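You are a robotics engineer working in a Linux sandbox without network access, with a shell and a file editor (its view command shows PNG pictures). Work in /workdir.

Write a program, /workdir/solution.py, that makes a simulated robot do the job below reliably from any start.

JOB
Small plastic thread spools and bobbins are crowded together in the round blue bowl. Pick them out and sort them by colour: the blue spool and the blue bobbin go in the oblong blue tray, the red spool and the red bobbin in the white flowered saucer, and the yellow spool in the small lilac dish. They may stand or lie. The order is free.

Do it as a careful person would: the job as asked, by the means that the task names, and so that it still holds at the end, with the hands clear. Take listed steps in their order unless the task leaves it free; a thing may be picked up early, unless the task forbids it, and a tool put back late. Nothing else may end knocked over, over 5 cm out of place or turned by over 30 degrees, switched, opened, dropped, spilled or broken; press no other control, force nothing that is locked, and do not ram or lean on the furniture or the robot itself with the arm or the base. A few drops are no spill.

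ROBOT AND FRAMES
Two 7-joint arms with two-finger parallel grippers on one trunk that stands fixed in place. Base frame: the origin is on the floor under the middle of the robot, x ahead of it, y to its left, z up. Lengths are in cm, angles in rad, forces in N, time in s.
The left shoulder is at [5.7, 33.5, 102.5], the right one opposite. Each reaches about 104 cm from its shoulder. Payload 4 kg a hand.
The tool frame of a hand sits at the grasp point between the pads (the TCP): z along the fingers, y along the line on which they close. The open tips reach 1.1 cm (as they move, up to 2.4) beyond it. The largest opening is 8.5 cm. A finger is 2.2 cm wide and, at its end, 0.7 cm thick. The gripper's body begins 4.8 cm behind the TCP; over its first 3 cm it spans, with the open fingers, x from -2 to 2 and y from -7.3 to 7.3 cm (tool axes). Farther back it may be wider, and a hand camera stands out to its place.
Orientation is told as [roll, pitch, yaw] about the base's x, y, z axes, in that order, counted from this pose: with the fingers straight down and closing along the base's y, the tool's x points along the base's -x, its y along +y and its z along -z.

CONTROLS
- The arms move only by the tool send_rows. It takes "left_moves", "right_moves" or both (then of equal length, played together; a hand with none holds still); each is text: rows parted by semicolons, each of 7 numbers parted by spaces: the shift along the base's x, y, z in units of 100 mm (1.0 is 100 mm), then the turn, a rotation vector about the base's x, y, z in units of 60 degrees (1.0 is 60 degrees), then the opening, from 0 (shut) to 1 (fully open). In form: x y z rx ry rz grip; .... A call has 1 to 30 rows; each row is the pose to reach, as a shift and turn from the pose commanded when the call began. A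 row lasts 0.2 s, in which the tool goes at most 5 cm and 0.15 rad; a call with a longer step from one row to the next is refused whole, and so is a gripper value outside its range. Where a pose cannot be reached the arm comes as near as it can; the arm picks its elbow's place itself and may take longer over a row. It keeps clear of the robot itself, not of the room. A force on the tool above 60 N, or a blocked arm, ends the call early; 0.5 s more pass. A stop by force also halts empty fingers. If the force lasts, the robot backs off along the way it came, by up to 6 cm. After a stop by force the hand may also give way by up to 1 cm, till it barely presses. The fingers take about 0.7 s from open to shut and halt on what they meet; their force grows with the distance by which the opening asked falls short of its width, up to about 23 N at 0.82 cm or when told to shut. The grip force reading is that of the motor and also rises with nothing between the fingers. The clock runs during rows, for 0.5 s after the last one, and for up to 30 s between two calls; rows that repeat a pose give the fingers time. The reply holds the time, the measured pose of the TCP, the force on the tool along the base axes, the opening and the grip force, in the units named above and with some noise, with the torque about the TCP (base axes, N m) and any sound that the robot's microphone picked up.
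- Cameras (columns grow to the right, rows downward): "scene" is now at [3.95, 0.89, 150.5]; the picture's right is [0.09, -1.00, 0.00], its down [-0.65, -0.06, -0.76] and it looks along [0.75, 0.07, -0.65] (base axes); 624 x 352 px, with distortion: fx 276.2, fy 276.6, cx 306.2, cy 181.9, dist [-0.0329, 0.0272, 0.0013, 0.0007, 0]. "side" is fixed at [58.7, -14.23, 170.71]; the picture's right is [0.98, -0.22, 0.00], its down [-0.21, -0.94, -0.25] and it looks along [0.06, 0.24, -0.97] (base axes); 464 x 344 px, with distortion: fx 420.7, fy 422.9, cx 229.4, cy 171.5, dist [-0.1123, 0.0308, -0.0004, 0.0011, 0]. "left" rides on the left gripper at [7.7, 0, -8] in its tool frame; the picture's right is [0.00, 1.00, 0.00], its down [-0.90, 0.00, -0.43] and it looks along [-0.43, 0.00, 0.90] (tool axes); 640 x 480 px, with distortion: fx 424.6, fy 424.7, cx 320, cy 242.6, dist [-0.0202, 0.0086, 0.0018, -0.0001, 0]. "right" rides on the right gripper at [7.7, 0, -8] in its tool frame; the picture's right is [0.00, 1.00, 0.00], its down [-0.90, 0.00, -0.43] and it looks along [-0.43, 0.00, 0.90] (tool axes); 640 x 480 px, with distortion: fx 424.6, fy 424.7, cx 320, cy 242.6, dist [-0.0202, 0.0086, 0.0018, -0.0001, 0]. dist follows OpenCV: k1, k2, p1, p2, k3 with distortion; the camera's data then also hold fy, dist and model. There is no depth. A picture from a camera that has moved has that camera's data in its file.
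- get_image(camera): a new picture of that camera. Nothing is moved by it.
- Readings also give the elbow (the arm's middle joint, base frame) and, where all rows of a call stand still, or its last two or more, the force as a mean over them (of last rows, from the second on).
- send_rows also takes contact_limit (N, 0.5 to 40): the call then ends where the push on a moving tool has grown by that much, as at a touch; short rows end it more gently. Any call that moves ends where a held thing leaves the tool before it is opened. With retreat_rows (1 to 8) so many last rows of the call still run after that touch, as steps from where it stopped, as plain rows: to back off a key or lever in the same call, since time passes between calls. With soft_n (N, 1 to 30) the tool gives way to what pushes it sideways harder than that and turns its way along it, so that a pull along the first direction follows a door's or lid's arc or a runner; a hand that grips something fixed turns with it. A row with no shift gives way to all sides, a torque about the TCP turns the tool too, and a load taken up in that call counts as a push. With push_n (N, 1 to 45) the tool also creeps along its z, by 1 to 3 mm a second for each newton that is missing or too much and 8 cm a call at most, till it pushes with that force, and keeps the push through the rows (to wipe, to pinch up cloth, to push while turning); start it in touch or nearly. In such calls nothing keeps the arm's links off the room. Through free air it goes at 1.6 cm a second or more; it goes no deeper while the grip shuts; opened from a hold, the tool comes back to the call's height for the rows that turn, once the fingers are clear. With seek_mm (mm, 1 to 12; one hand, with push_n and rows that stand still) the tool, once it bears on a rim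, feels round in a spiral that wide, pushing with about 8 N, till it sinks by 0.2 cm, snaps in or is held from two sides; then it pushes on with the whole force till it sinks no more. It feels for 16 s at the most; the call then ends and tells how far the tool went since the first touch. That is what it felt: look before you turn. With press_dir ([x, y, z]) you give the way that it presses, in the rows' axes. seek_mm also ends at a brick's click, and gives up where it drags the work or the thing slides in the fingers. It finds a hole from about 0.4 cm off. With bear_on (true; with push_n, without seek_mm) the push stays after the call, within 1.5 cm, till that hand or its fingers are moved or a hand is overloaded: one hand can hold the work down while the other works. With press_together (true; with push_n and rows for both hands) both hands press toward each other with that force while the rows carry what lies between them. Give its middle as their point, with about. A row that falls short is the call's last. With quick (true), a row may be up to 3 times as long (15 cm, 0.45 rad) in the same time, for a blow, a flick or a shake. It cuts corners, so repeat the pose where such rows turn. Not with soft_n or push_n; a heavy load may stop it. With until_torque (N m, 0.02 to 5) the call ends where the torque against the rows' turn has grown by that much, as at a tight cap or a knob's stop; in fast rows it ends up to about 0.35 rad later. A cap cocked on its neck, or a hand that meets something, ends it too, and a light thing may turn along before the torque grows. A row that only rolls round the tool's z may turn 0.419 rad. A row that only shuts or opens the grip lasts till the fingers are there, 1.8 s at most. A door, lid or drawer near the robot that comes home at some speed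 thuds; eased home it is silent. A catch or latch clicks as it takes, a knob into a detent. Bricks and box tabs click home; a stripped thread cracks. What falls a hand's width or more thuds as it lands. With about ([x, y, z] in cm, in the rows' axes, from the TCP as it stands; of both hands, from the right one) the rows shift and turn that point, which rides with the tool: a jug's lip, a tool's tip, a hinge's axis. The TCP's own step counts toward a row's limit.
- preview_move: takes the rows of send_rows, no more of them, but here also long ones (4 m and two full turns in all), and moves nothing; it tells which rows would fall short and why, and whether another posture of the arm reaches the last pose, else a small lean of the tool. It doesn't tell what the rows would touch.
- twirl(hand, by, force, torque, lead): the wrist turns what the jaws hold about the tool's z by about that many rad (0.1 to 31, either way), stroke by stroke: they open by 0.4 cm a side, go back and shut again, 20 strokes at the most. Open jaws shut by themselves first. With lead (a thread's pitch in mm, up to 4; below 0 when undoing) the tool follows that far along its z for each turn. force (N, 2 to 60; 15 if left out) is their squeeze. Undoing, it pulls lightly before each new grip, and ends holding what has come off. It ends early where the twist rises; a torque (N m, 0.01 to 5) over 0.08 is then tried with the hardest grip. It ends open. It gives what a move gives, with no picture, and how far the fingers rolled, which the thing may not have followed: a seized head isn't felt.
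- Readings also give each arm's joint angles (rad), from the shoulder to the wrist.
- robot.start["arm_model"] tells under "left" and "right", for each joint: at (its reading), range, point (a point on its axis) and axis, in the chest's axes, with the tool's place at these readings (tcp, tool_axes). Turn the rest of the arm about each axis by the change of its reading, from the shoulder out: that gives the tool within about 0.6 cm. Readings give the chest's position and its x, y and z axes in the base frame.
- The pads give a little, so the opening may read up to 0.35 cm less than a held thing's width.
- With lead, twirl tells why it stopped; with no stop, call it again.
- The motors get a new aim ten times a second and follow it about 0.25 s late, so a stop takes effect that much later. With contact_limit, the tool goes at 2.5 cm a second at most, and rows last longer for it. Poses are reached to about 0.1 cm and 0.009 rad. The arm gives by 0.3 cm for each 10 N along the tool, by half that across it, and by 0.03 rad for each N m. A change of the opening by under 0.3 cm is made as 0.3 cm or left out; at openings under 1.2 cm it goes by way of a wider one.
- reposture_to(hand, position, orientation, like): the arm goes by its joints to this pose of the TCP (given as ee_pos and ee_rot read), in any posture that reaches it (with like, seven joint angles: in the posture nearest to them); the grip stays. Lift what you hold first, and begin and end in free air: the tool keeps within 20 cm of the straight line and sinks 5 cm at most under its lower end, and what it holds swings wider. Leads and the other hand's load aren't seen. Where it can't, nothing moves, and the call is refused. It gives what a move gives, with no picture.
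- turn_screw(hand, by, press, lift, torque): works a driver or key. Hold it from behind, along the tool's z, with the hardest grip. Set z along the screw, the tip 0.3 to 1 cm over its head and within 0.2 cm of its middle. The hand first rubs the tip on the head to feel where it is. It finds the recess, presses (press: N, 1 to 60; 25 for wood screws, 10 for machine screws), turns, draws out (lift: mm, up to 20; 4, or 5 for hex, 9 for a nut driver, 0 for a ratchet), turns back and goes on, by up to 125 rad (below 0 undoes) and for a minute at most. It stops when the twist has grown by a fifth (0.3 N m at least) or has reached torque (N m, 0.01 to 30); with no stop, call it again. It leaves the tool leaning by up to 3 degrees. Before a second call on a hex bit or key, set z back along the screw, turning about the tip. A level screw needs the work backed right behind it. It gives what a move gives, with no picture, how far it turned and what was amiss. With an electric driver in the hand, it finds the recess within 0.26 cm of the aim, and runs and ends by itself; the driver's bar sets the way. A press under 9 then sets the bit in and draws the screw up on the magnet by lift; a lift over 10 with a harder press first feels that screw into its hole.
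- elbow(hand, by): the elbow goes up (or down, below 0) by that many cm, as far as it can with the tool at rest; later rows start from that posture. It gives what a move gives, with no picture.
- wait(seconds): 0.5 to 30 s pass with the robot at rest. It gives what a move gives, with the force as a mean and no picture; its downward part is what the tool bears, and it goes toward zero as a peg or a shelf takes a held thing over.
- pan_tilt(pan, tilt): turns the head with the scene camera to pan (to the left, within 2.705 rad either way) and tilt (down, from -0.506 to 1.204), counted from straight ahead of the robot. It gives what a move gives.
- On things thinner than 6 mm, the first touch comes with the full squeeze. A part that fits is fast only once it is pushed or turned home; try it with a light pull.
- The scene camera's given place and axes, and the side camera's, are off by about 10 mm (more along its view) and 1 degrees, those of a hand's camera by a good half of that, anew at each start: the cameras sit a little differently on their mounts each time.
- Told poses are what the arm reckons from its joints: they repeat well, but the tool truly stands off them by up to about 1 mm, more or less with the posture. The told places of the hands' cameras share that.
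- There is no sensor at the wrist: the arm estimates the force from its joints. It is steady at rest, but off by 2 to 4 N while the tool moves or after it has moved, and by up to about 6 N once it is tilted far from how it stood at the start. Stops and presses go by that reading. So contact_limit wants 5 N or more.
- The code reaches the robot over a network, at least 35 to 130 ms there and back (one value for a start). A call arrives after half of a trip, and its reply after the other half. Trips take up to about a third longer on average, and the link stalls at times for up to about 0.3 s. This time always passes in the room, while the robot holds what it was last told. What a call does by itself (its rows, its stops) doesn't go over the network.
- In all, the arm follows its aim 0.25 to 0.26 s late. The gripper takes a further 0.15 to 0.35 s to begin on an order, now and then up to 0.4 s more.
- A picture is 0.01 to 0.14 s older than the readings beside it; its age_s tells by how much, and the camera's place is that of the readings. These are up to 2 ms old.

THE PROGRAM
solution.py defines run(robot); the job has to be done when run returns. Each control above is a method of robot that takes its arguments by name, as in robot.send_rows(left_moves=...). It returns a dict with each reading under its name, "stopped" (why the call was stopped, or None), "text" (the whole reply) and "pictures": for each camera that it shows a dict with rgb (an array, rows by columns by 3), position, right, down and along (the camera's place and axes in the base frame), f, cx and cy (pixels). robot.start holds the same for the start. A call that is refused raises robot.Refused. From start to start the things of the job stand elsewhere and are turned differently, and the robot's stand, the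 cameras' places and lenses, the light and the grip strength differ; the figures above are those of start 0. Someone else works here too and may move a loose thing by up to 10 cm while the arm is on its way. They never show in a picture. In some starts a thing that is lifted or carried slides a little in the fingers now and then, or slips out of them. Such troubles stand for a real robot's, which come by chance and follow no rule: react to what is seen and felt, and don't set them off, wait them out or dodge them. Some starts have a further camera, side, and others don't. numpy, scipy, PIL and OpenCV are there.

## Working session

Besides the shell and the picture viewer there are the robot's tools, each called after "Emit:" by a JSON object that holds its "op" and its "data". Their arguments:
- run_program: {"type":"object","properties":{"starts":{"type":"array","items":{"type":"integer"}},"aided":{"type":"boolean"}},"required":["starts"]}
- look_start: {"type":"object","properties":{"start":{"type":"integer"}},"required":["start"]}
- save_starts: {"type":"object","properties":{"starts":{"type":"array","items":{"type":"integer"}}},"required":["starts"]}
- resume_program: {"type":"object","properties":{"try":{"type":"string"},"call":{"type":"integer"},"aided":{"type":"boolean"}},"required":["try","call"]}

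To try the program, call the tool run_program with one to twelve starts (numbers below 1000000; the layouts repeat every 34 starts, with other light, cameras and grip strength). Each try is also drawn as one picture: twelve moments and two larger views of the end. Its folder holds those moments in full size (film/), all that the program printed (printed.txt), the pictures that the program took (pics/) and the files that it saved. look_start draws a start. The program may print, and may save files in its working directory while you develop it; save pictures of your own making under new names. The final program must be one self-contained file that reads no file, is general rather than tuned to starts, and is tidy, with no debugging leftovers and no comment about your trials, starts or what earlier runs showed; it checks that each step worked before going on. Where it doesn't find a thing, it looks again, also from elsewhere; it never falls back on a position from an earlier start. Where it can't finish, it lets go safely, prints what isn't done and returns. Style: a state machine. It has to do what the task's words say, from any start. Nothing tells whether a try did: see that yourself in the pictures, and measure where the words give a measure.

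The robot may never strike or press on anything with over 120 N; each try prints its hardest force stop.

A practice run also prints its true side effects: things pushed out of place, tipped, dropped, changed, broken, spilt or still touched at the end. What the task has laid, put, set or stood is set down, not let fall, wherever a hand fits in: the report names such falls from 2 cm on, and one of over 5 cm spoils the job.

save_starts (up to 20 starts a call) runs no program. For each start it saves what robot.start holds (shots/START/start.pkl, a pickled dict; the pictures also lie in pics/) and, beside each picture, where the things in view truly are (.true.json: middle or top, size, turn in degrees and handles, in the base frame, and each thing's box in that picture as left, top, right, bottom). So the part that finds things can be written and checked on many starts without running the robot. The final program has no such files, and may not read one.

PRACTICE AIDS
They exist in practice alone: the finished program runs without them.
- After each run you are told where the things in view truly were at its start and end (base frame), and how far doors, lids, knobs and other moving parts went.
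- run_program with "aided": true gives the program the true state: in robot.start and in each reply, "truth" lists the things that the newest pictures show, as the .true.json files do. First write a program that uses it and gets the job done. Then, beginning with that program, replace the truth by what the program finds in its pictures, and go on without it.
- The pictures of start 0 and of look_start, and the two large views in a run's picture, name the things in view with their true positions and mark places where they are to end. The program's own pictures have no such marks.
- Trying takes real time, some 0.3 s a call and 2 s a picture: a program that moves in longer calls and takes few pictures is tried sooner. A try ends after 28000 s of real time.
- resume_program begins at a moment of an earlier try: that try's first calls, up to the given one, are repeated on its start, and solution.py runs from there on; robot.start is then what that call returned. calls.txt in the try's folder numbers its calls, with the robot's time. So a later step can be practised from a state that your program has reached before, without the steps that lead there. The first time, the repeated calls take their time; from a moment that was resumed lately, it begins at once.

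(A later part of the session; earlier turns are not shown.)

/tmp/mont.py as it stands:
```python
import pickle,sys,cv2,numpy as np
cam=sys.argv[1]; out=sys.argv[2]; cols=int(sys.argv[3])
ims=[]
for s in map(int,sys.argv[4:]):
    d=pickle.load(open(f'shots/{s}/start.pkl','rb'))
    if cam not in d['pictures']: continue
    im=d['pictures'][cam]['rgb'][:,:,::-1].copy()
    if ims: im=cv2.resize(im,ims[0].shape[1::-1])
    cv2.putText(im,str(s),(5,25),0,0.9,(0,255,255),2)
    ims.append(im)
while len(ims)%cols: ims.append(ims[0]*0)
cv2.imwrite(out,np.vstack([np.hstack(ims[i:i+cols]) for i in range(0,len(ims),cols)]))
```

View /tmp/m1.png

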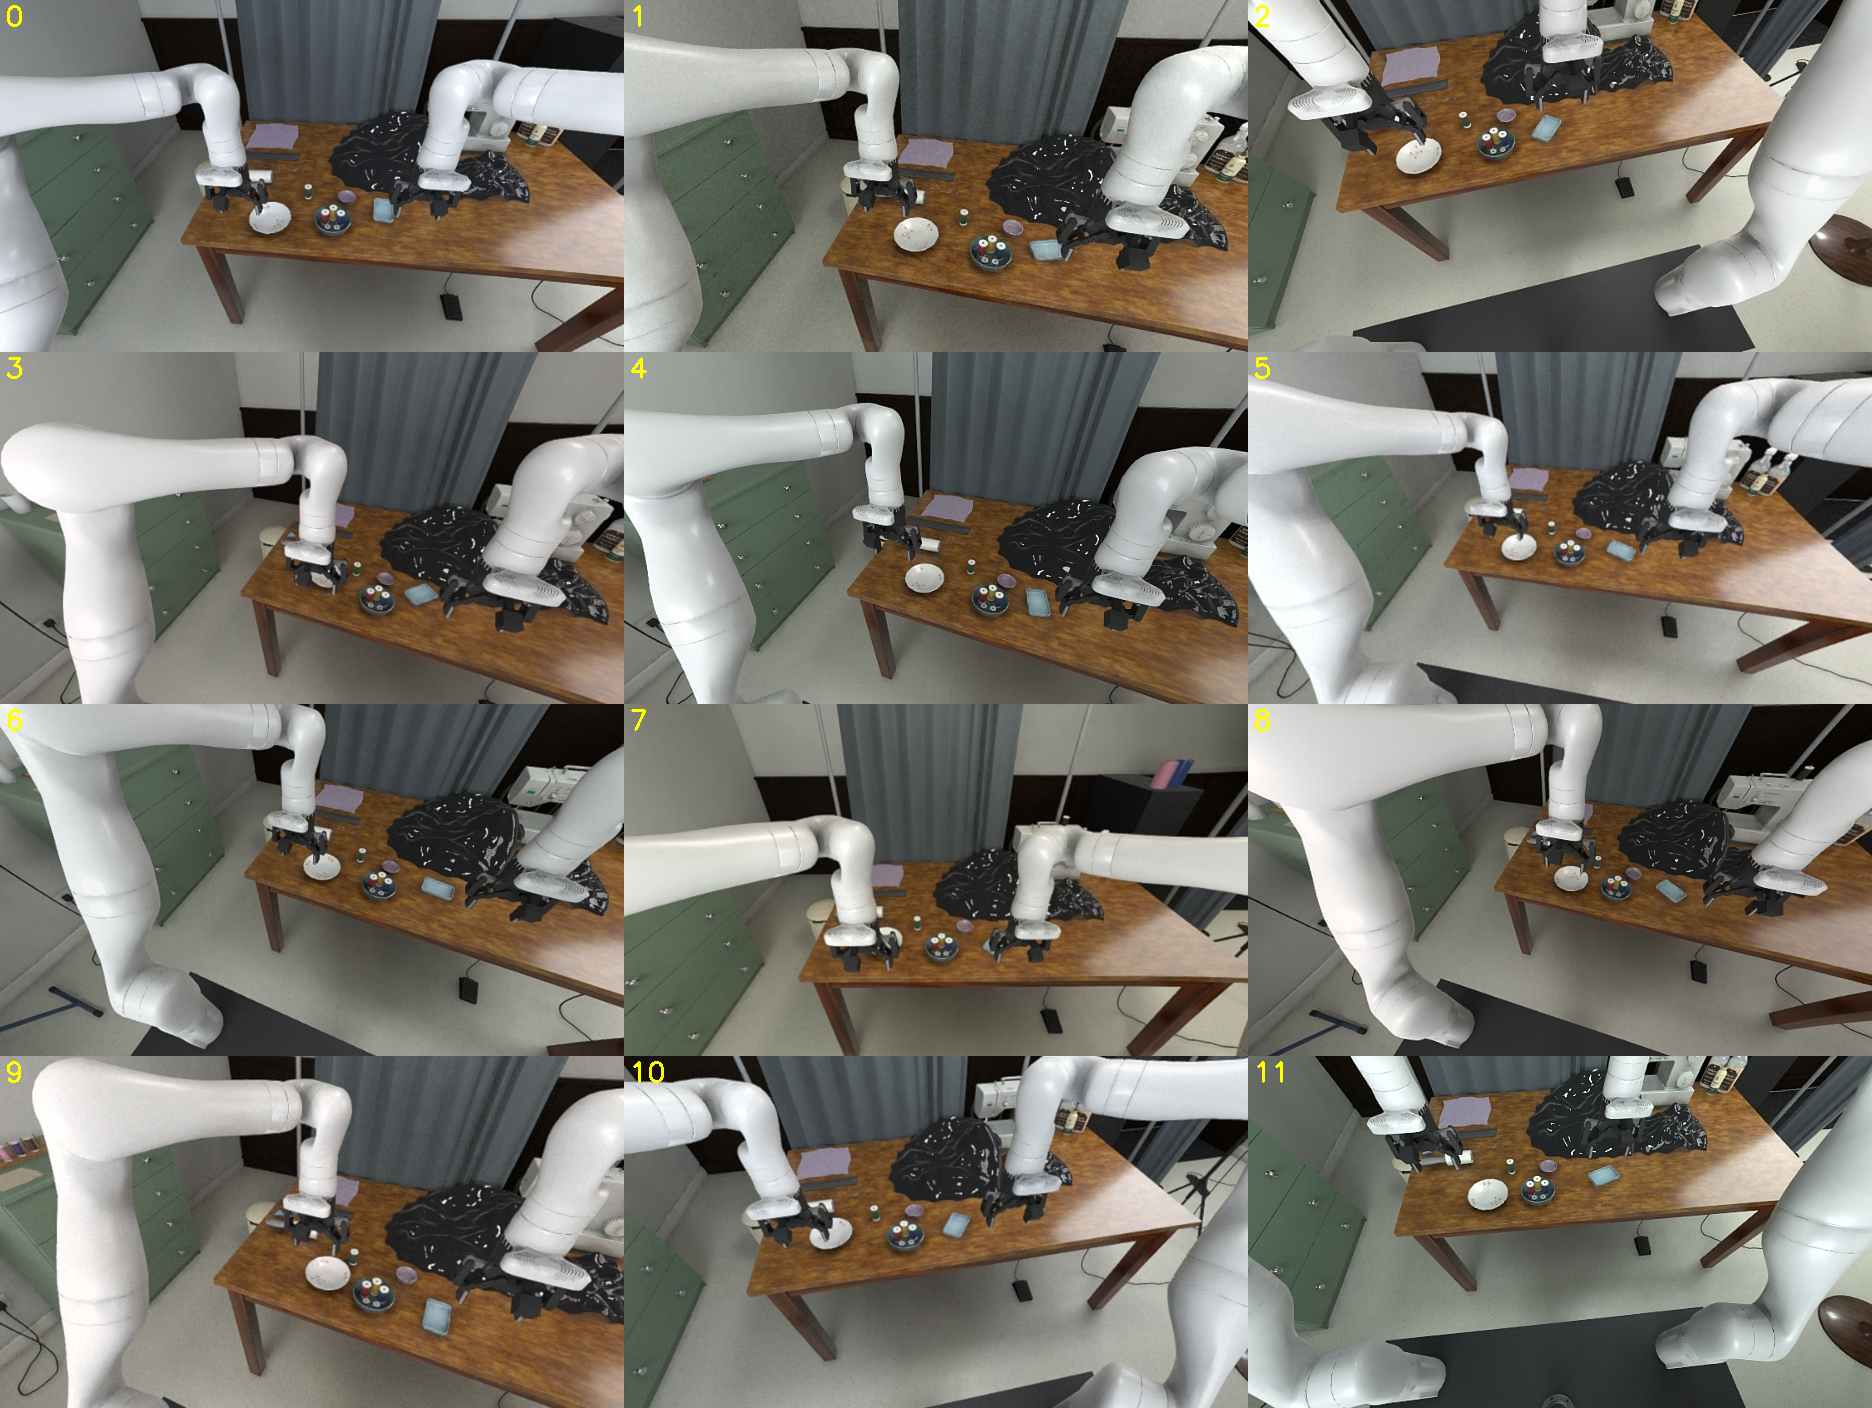

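```bash
cd /workdir; python3 /tmp/mont.py right /tmp/m2.png 3 $(seq 0 8); python3 /tmp/mont.py side /tmp/m3.png 4 $(seq 0 15); python3 /tmp/mont.py left /tmp/m4.png 3 $(seq 0 8)
```

```text
(no output)
```

View /tmp/m2.png

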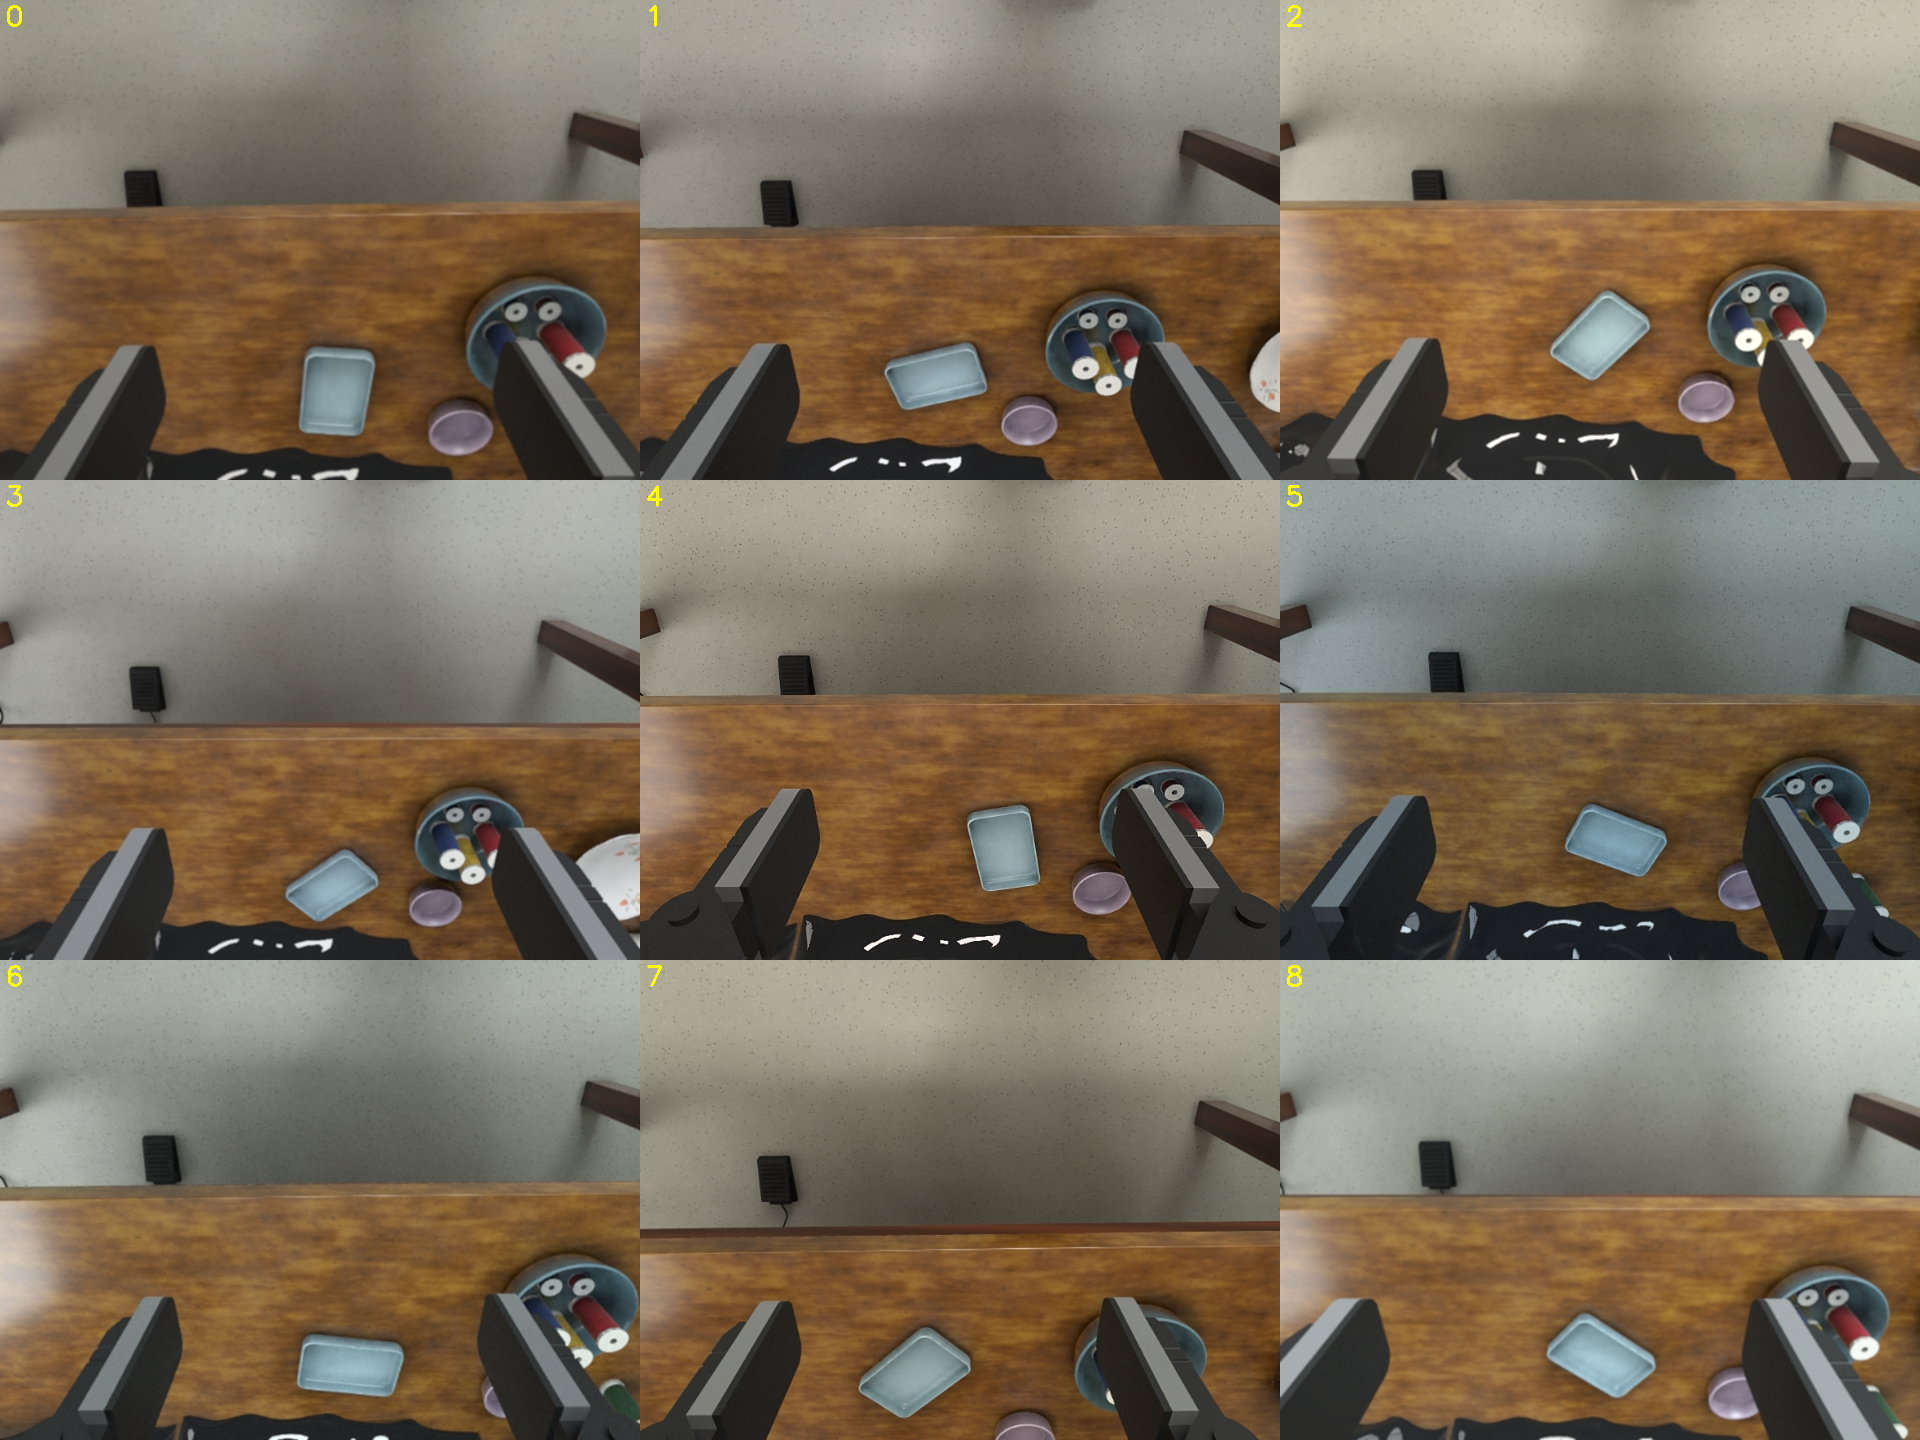

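View /tmp/m3.png

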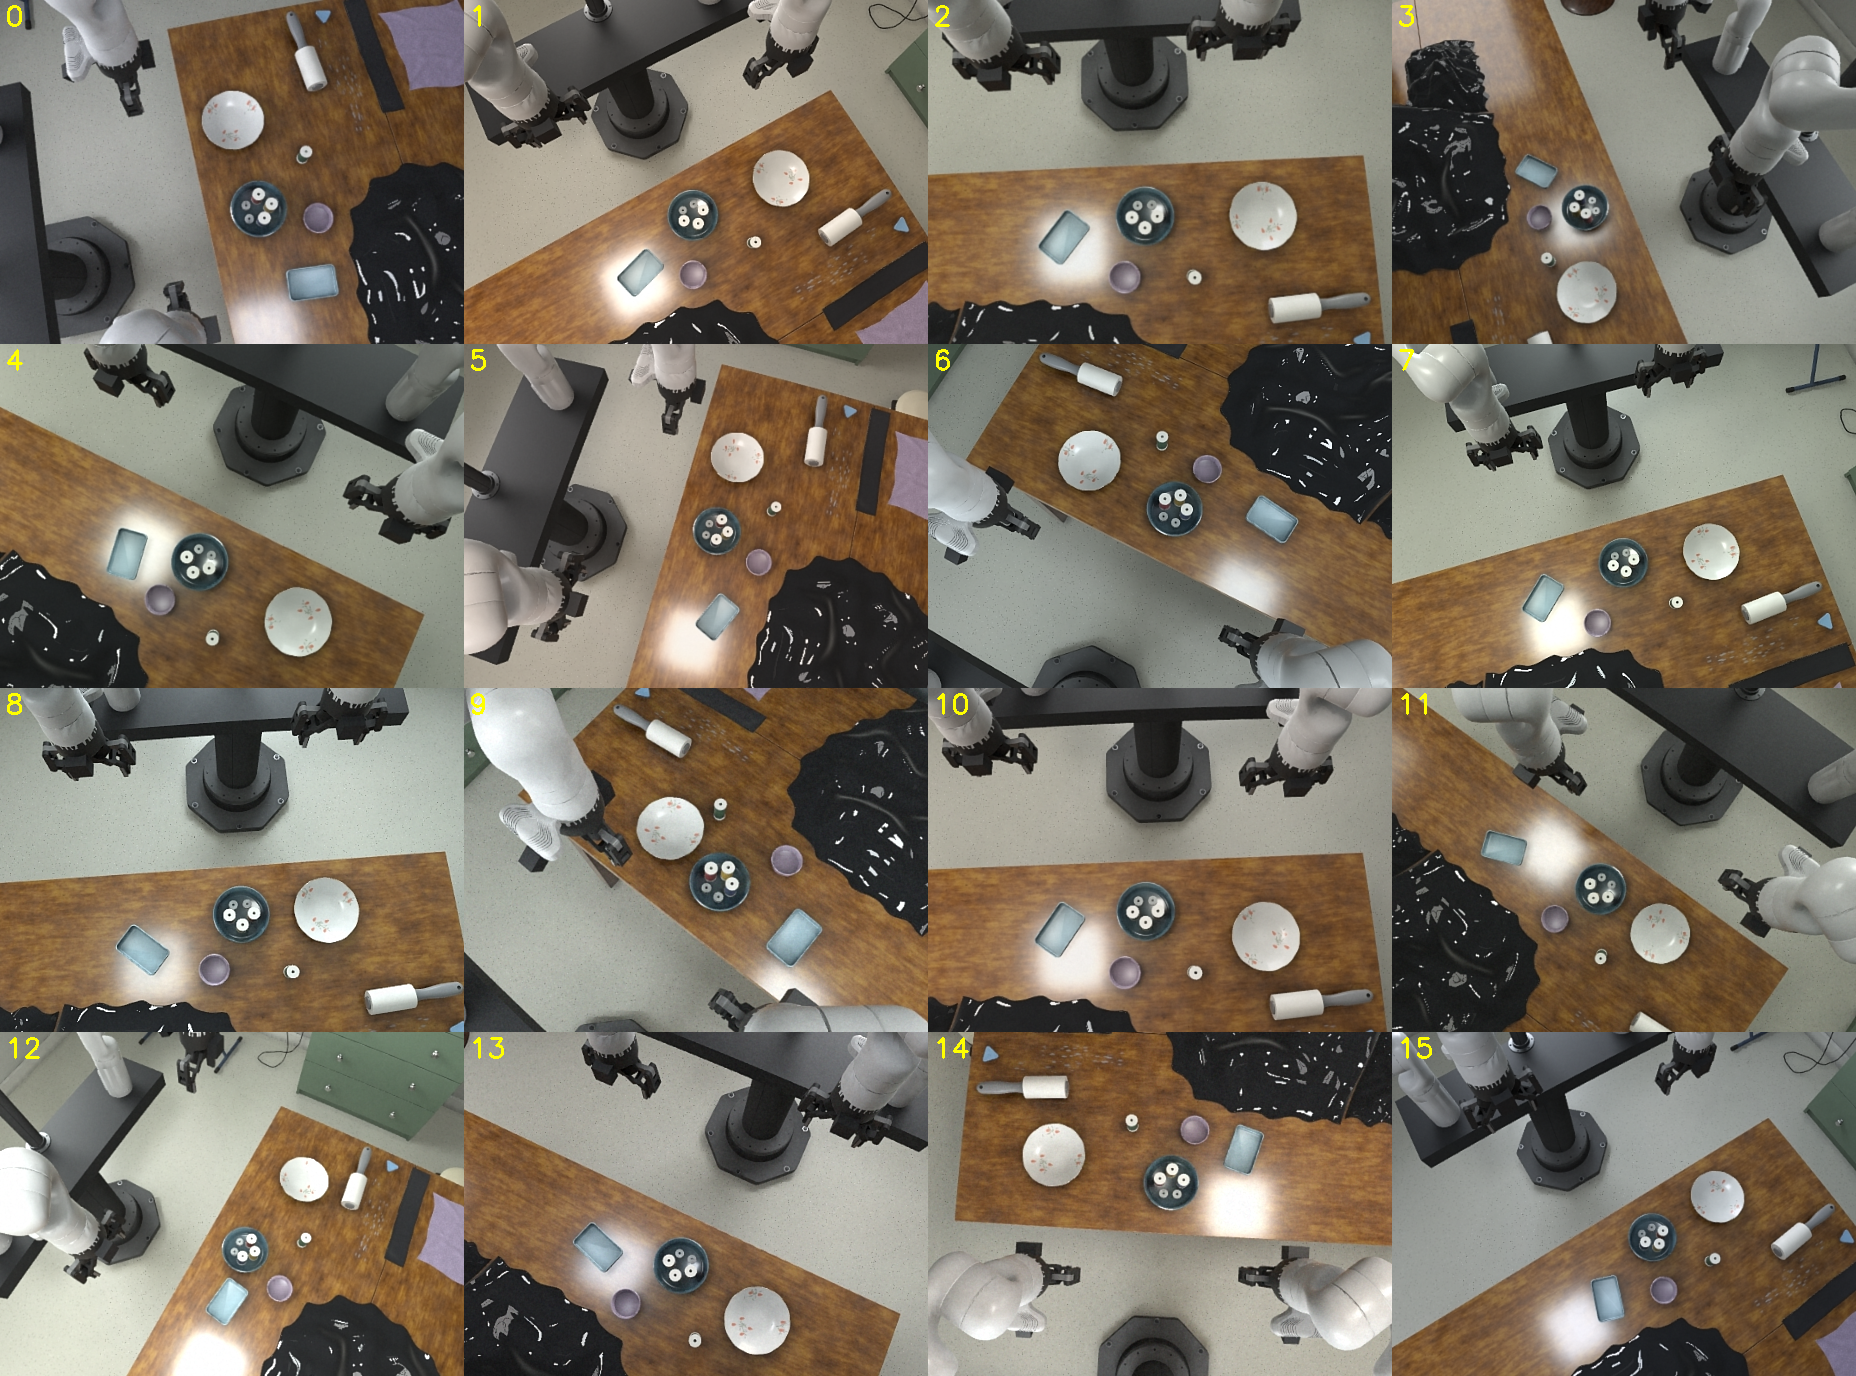

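Emit:
{"op": "save_starts", "data": {"starts": [20,21,22,23,24,25,26,27,28,29,30,31,32,33,34,35,36,37,38,39]}}

```text
shots/20: start.pkl, pics/000_scene.true.json, pics/000_right.true.json, pics/000_left.true.json, pics/000_side.true.json
shots/21: start.pkl, pics/000_scene.true.json, pics/000_right.true.json, pics/000_left.true.json, pics/000_side.true.json
shots/22: start.pkl, pics/000_scene.true.json, pics/000_right.true.json, pics/000_left.true.json, pics/000_side.true.json
shots/23: start.pkl, pics/000_scene.true.json, pics/000_right.true.json, pics/000_left.true.json, pics/000_side.true.json
shots/24: start.pkl, pics/000_scene.true.json, pics/000_right.true.json, pics/000_left.true.json, pics/000_side.true.json
shots/25: start.pkl, pics/000_scene.true.json, pics/000_right.true.json, pics/000_left.true.json, pics/000_side.true.json
shots/26: start.pkl, pics/000_scene.true.json, pics/000_right.true.json, pics/000_left.true.json, pics/000_side.true.json
shots/27: start.pkl, pics/000_scene.true.json, pics/000_right.true.json, pics/000_left.true.json, pics/000_side.true.json
shots/28: start.pkl, pics/000_scene.true.json, pics/000_right.true.json, pics/000_left.true.json, pics/000_side.true.json
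shots/29: start.pkl, pics/000_scene.true.json, pics/000_right.true.json, pics/000_left.true.json, pics/000_side.true.json
shots/30: start.pkl, pics/000_scene.true.json, pics/000_right.true.json, pics/000_left.true.json, pics/000_side.true.json
shots/31: start.pkl, pics/000_scene.true.json, pics/000_right.true.json, pics/000_left.true.json, pics/000_side.true.json
shots/32: start.pkl, pics/000_scene.true.json, pics/000_right.true.json, pics/000_left.true.json, pics/000_side.true.json
shots/33: start.pkl, pics/000_scene.true.json, pics/000_right.true.json, pics/000_left.true.json, pics/000_side.true.json
shots/34: start.pkl, pics/000_scene.true.json, pics/000_right.true.json, pics/000_left.true.json, pics/000_side.true.json
shots/35: start.pkl, pics/000_scene.true.json, pics/000_right.true.json, pics/000_left.true.json, pics/000_side.true.json
shots/36: start.pkl, pics/000_scene.true.json, pics/000_right.true.json, pics/000_left.true.json, pics/000_side.true.json
shots/37: start.pkl, pics/000_scene.true.json, pics/000_right.true.json, pics/000_left.true.json, pics/000_side.true.json
shots/38: start.pkl, pics/000_scene.true.json, pics/000_right.true.json, pics/000_left.true.json, pics/000_side.true.json
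shots/39: start.pkl, pics/000_scene.true.json, pics/000_right.true.json, pics/000_left.true.json, pics/000_side.true.json
```

```bash
cd /workdir; cat > /tmp/ls2.py <<'E'
import json,glob,sys,pickle
for s in map(int,sys.argv[1:]):
    th={}
    for f in glob.glob(f'shots/{s}/pics/*.true.json'):
        for t in json.load(open(f))['things']:
            if 'centre' in t: th[(t['name'],tuple(t['centre']))]=t
    d=pickle.load(open(f'shots/{s}/start.pkl','rb'))
    b=[t for t in th.values() if t['name']=='button bowl'][0]
    o=''
    for k in sorted(th):
        t=th[k]
        if t is b: continue
        o+=f" {t['name'].split()[-1][:3]}({t['centre'][0]-b['centre'][0]:.1f},{t['centre'][1]-b['centre'][1]:.1f}{','+str(t['tilt']) if t['tilt'] else ''})"
    print(s,len(d['pictures']),d['pictures']['left']['f'],d['pictures']['scene']['f'],b['centre'],b['yaw'],o)
E
python3 /tmp/ls2.py $(seq 16 39);  python3 /tmp/mont.py scene /tmp/m1.png 3 $(seq 19 33)
```

```text
16 4 424.6 237.4 [64.0, 4.8, 76.7] -90.0  tra(9.3,-13.2) sau(-0.7,24.1) dis(11.5,-2.7) spo(0.4,-2.7) spo(0.4,2.7) spo(2.7,0.0) bob(-2.5,-1.6) bob(-2.5,1.6)
17 4 424.6 244.1 [74.0, -0.2, 76.7] -90.0  sau(1.8,21.2) spo(0.4,-2.7) spo(0.4,2.7) spo(2.7,0.0) bob(-2.5,-1.6) bob(-2.5,1.6)
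18 4 424.6 270.9 [69.0, -5.2, 76.7] -90.0  tra(6.6,-24.0) sau(2.0,18.0) dis(13.5,-8.9) spo(0.4,-2.7) spo(0.4,2.7) spo(2.7,0.0) bob(-2.5,-1.6) bob(-2.5,1.6)
19 4 424.6 305.9 [69.0, -0.2, 76.7] -90.0  spo(0.4,-2.7) spo(0.4,2.7) spo(2.7,0.0) bob(-2.5,-1.6) bob(-2.5,1.6)
20 4 424.6 268.0 [69.0, -0.2, 76.7] -90.0  tra(2.8,-22.6) sau(0.9,22.3) spo(0.4,-2.7) spo(0.4,2.7) spo(2.7,0.0) bob(-2.5,-1.6) bob(-2.5,1.6)Traceback (most recent call last):
  File "/tmp/ls2.py", line 8, in <module>
    b=[t for t in th.values() if t['name']=='button bowl'][0]
      ~~~~~~~~~~~~~~~~~~~~~~~~~~~~~~~~~~~~~~~~~~~~~~~~~~~~^^^
IndexError: list index out of range
```

View /tmp/m1.png

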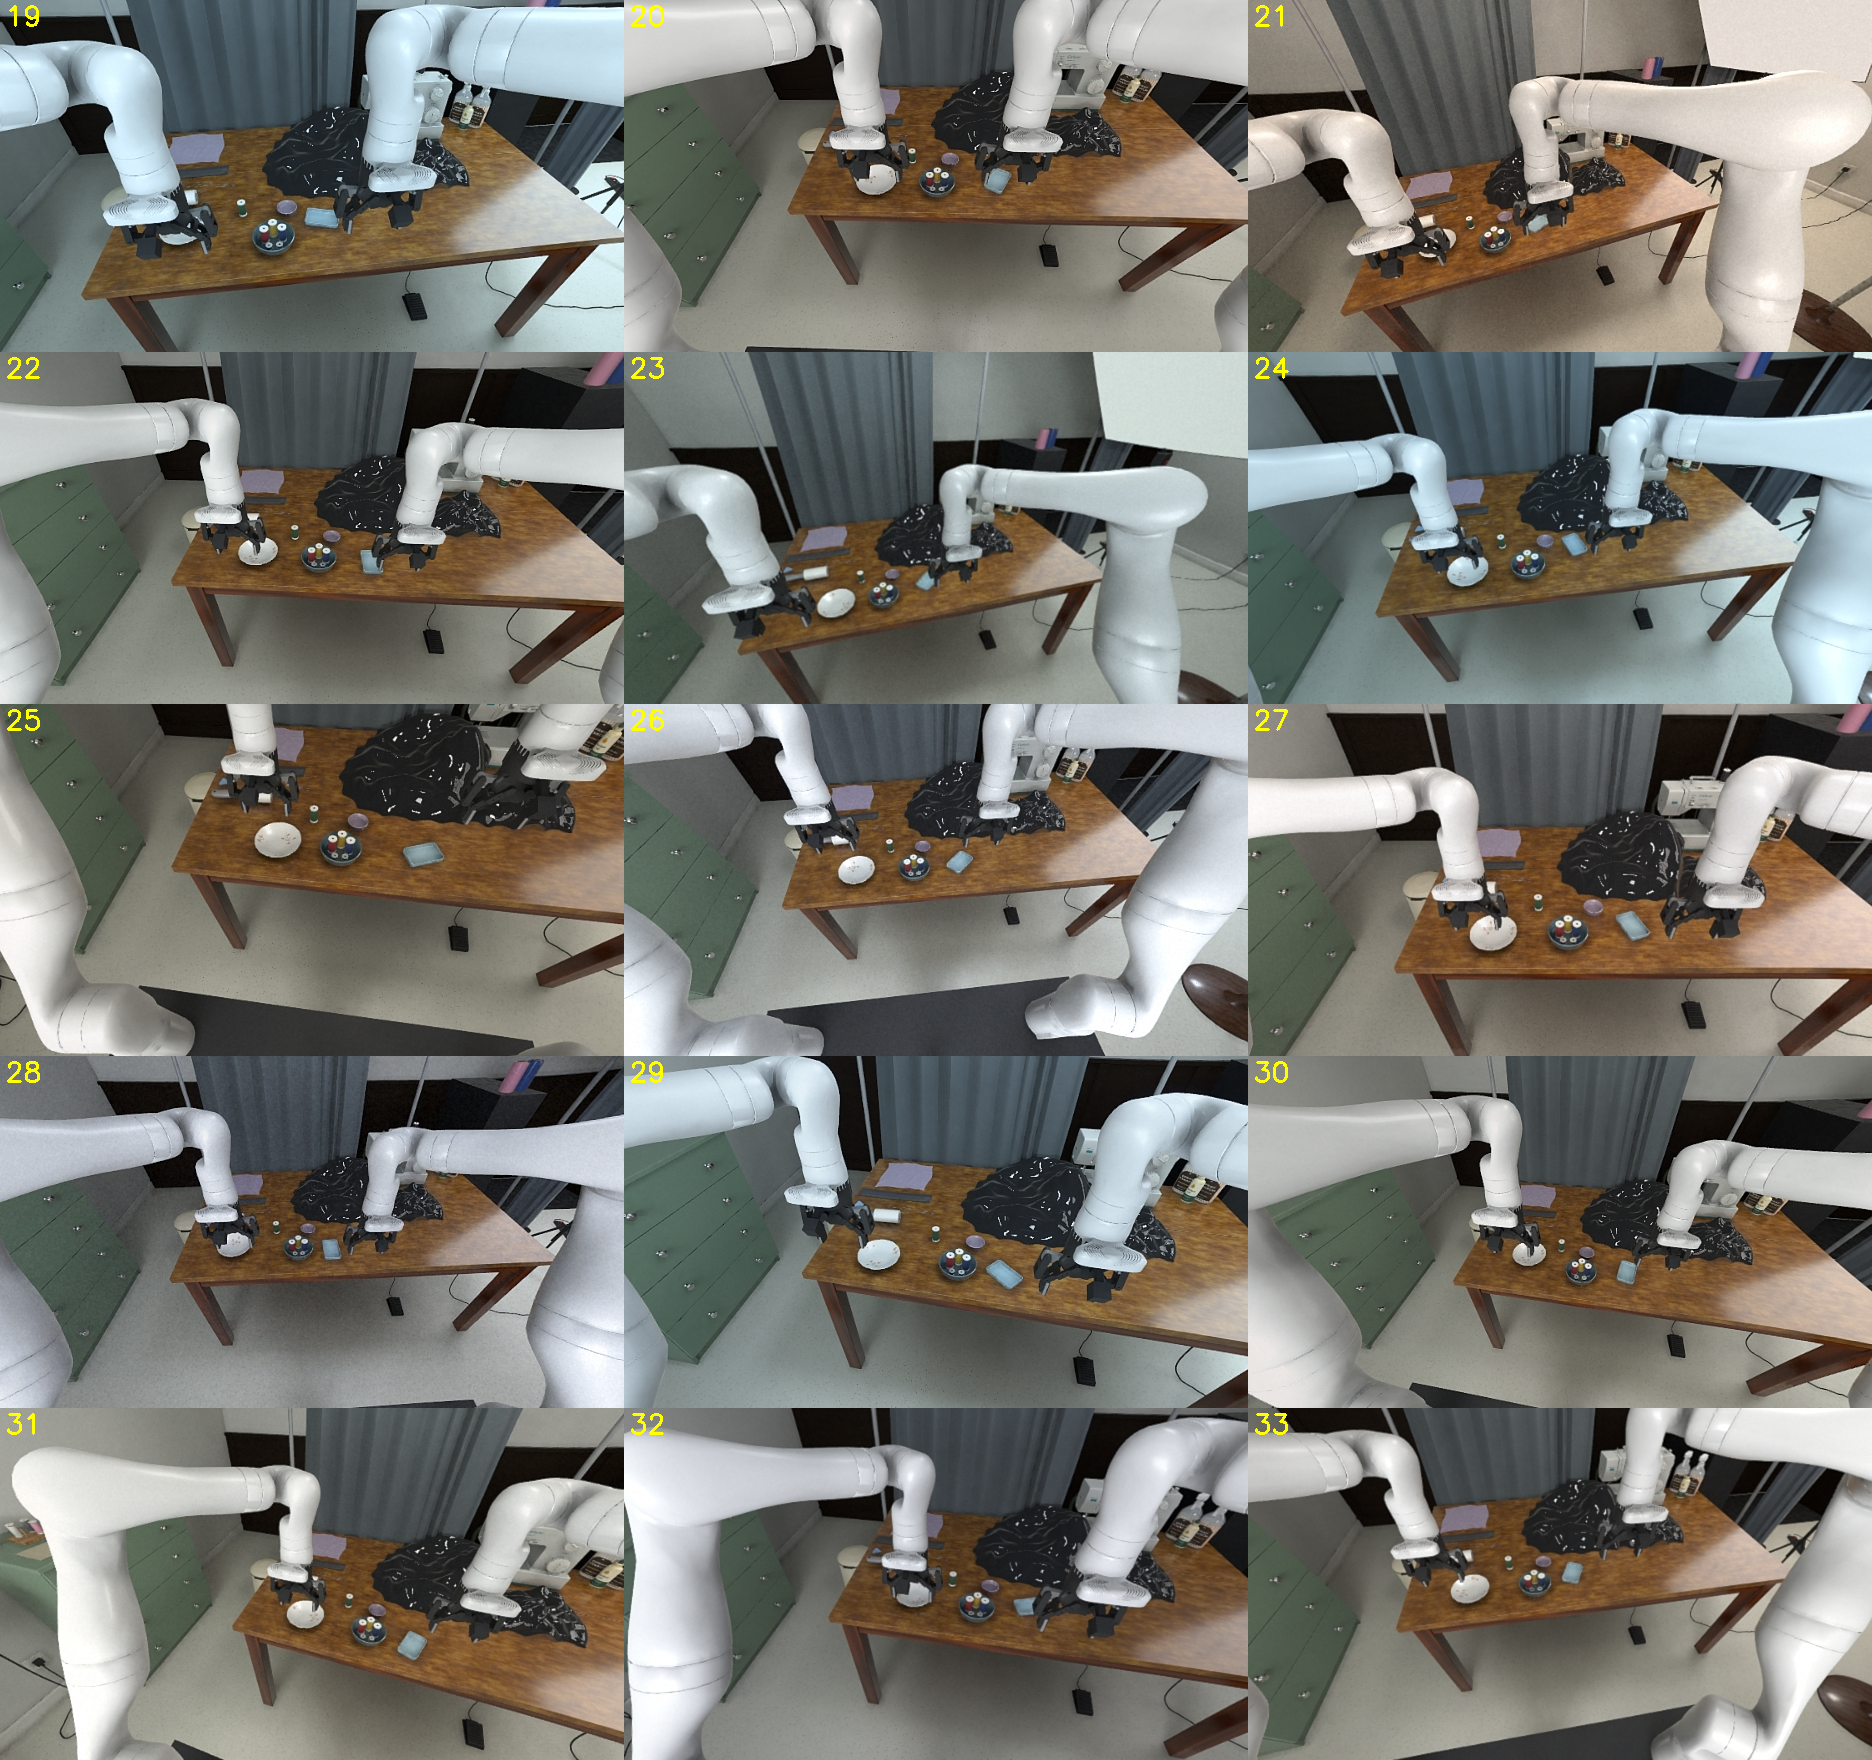

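```bash
cd /workdir; sed -i "s/    b=\[t for t in th.values() if t\['name'\]=='button bowl'\]\[0\]/    b=([t for t in th.values() if t['name']=='button bowl']+[{'centre':[0,0,0],'yaw':0}])[0]/" /tmp/ls2.py; python3 /tmp/ls2.py $(seq 20 39); ls
```

```text
20 4 424.6 268.0 [69.0, -0.2, 76.7] -90.0  tra(2.8,-22.6) sau(0.9,22.3) spo(0.4,-2.7) spo(0.4,2.7) spo(2.7,0.0) bob(-2.5,-1.6) bob(-2.5,1.6)
21 4 424.6 226.6 [0, 0, 0] 0  spo(74.4,-2.9) spo(74.4,2.5) spo(76.7,-0.2) bob(71.5,-1.8) bob(71.5,1.4)
22 4 424.6 276.6 [74.0, -0.2, 76.7] -90.0  tra(0.5,-19.6) sau(2.3,23.1) spo(0.4,-2.7) spo(0.4,2.7) spo(2.7,0.0) bob(-2.5,-1.6) bob(-2.5,1.6)
23 4 424.6 220.6 [74.0, -0.2, 76.7] -90.0  tra(5.7,-21.1) spo(0.4,-2.7) spo(0.4,2.7) spo(2.7,0.0) bob(-2.5,-1.6) bob(-2.5,1.6)
24 4 424.6 262.2 [69.0, -0.2, 76.7] -90.0  tra(9.4,-19.6) sau(0.5,22.3) dis(12.3,-7.9) spo(0.4,-2.7) spo(0.4,2.7) spo(2.7,0.0) spo(13.5,10.0) bob(-2.5,-1.6) bob(-2.5,1.6)
25 4 424.6 296.5 [64.0, -0.2, 76.7] -90.0  tra(1.8,-25.8) sau(1.0,20.1) dis(13.0,-5.0) spo(0.4,-2.7) spo(0.4,2.7) spo(2.7,0.0) spo(13.5,10.0) bob(-2.5,-1.6) bob(-2.5,1.6)
26 4 424.6 224.7 [64.0, -0.2, 76.7] -90.0  tra(2.4,-19.8) sau(1.4,23.9) dis(12.6,-4.5) spo(0.4,-2.7) spo(0.4,2.7) spo(2.7,0.0) spo(13.5,10.0) bob(-2.5,-1.6) bob(-2.5,1.6)
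27 4 424.6 300.4 [69.0, -5.2, 76.7] -90.0  tra(4.3,-21.8) sau(0.0,23.9) spo(0.4,-2.7) spo(0.4,2.7) spo(2.7,0.0) spo(13.5,10.0) bob(-2.5,-1.6) bob(-2.5,1.6)
28 4 424.6 232.2 [74.0, -0.2, 76.7] -90.0  tra(-0.3,-14.4) sau(3.6,28.2) spo(0.4,-2.7) spo(0.4,2.7) spo(2.7,0.0) bob(-2.5,-1.6) bob(-2.5,1.6)
29 4 424.6 301.9 [0, 0, 0] 0  sau(73.5,32.6) spo(74.4,2.1) spo(74.4,7.5) spo(76.7,4.8) bob(71.5,3.2) bob(71.5,6.4)
30 4 424.6 224.0 [64.0, -0.2, 76.7] -90.0  tra(4.0,-19.5) sau(6.6,23.7) dis(11.8,-1.9) spo(0.4,-2.7) spo(0.4,2.7) spo(2.7,0.0) bob(-2.5,-1.6) bob(-2.5,1.6)
31 4 424.6 247.4 [69.0, -0.2, 76.7] -90.0  tra(-0.7,-16.2) sau(1.0,25.4) dis(12.4,-2.0) spo(0.4,-2.7) spo(0.4,2.7) spo(2.7,0.0) spo(13.5,10.0) bob(-2.5,-1.6) bob(-2.5,1.6)
32 4 424.6 274.6 [74.0, -5.2, 76.7] -90.0  sau(3.5,23.4) spo(0.4,-2.7) spo(0.4,2.7) spo(2.7,0.0) spo(13.5,10.0) bob(-2.5,-1.6) bob(-2.5,1.6)
33 4 424.6 245.7 [69.0, -5.2, 76.7] -90.0  tra(5.0,-16.6) sau(1.3,25.8) spo(0.4,-2.7) spo(0.4,2.7) spo(2.7,0.0) spo(13.5,10.0) bob(-2.5,-1.6) bob(-2.5,1.6)
34 4 424.6 294.9 [69.0, -0.2, 76.7] -90.0  tra(8.0,-18.7) sau(-0.9,22.3) spo(0.4,-2.7) spo(0.4,2.7) spo(2.7,0.0) bob(-2.5,-1.6) bob(-2.5,1.6)
35 4 424.6 244.0 [64.0, -5.2, 76.7] -90.0  tra(6.0,-18.6) sau(2.9,24.8) dis(12.9,-7.2) rol(21.0,37.2) spo(0.4,-2.7) spo(0.4,2.7) spo(2.7,0.0) spo(13.5,10.0) bob(-2.5,-1.6) bob(-2.5,1.6)
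36 4 424.6 264.3 [64.0, 4.8, 76.7] -90.0  tra(3.8,-18.4) sau(1.1,26.1) dis(13.0,-5.0) spo(0.4,-2.7) spo(0.4,2.7) spo(2.7,0.0) spo(13.5,10.0) bob(-2.5,-1.6) bob(-2.5,1.6)
37 4 424.6 305.0 [69.0, -0.2, 76.7] -90.0  tra(9.7,-16.1) sau(6.9,20.9) dis(12.6,-2.2) spo(0.4,-2.7) spo(0.4,2.7) spo(2.7,0.0) spo(13.5,10.0) bob(-2.5,-1.6) bob(-2.5,1.6)
38 4 424.6 223.5 [64.0, 4.8, 76.7] -90.0  tra(5.8,-16.0) sau(2.2,25.5) spo(0.4,-2.7) spo(0.4,2.7) spo(2.7,0.0) spo(13.5,10.0) bob(-2.5,-1.6) bob(-2.5,1.6)
39 4 424.6 237.1 [64.0, 4.8, 76.7] -90.0  tra(6.0,-21.7) sau(0.2,22.0) dis(13.0,-5.0) spo(0.4,-2.7) spo(0.4,2.7) spo(2.7,0.0) bob(-2.5,-1.6) bob(-2.5,1.6)
pics
shots
start0
```

```bash
mkdir -p /workdir/dev; cd /workdir; cat > dev/base.py <<'E'
import numpy as np, pickle, time
from scipy.spatial.transform import Rotation as Rot
R0=np.diag([-1.,1,-1])
def rot_of(e): return Rot.from_euler('xyz',e).as_matrix()@R0
def att(az,tilt,flip=True):
    R=Rot.from_euler('z',az,degrees=True).as_matrix()@Rot.from_euler('y',-tilt,degrees=True).as_matrix()@R0
    return R@np.diag([-1.,-1,1]) if flip else R
class D:
    def __init__(s,robot):
        s.r=robot; s.last=robot.start; s.g={'left':1.,'right':1.}; s.log=[]
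    def pose(s,h): return np.array(s.last[h+'_ee_pos']),rot_of(s.last[h+'_ee_rot'])
    def move(s,h,p=None,R=None,g=None,step=4.,hold=0,**kw):
        p0,Ra=s.pose(h)
        p=p0 if p is None else np.array(p,float); R=Ra if R is None else R
        if g is not None: s.g[h]=g
        rv=Rot.from_matrix(R@Ra.T).as_rotvec()
        n=max(1,int(np.ceil(max(np.linalg.norm(p-p0)/step,np.linalg.norm(rv)/0.13))))
        ts=[i/n for i in range(1,n+1)]+[1]*hold
        rows='; '.join(' '.join(f'{v:.5f}' for v in [*((p-p0)*t/10),*(rv*t/(np.pi/3)),s.g[h]]) for t in ts)
        t0=time.time()
        s.last=s.r.send_rows(**{h+'_moves':rows},**kw)
        q,Rb=s.pose(h)
        print(h,'t',s.last['time'],'to',np.round(p,2),'err',np.round(q-p,2),round(Rot.from_matrix(R@Rb.T).magnitude(),3),'j',s.last[h+'_joint angles'],'el',s.last[h+'_elbow'],'op',s.last[h+'_opening'],'F',s.last[h+'_wrist_force'],s.last['stopped'],list(s.last['pictures']))
        return s.last
    def pic(s,c,tag=''):
        r=s.r.get_image(camera=c)
        s.log.append((c,tag,dict(r),dict(s.last,pictures=None)))
        return r
    def save(s): pickle.dump(s.log,open('log.pkl','wb'))
E
cat > dev/e1.py <<'E'
def run(robot):
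    d=D(robot)
    print(robot.start.get('truth'))
    def aim(h,target,az,look,dist):
        # look: angle of the optical axis from straight down, >0 looking back to the robot
        R=att(az,25.5-look)
        al=R@np.array([-0.4317,0,0.902])
        cam=np.array(target)-al*dist
        return cam-R@np.array([7.7,0,-8]),R
    d.move('right',[55,-15,102],att(-77,0,False))
    r=d.move('right',[58,-10,100],att(26,0))
    print(r['text'])
    r=d.pic('right'); print(r['text'], list(r))
    B=[69,-0.2,77]
    for az,look,dist in [(26,0,35),(26,0,22),(26,25,22),(60,10,22),(-10,10,22),(26,-20,22)]:
        p,R=aim('right',B,az,look,dist)
        d.move('right',p,R); d.pic('right')
    d.move('right',[62,-18,100],att(26,10))
    for g in (0.6,0.35,0.0):
        d.move('right',g=g,hold=3); d.pic('right')
    d.move('right',g=1,hold=3)
    for T in ([77,-18.9,76],[82,-5.2,76]):
        p,R=aim('right',T,20,-10,22); d.move('right',p,R); d.pic('right')
    d.move('right',[62,-8,100],att(0,0),g=0.4)
    # look at the right gripper from the left hand
    d.move('left',[50,20,104],att(0,0,False))
    d.pic('scene'); d.pic('side')
    p,R=aim('left',B,-26,-40,22)
    d.move('right',[50,-25,104],att(0,0))
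    d.move('left',[55,10,100],att(-26,0,False))
    R=att(-26,10,False); al=R@np.array([-0.4317,0,0.902]); p=np.array(B)-al*22-R@np.array([7.7,0,-8])
    d.move('left',p,R); d.pic('left')
    R=att(-10,0,False); al=R@np.array([-0.4317,0,0.902]); p=np.array([68.1,22.1,76])-al*24-R@np.array([7.7,0,-8])
    d.move('left',p,R); d.pic('left')
    d.save()
E
cat dev/base.py dev/e1.py > solution.py
```

```text
(no output)
```

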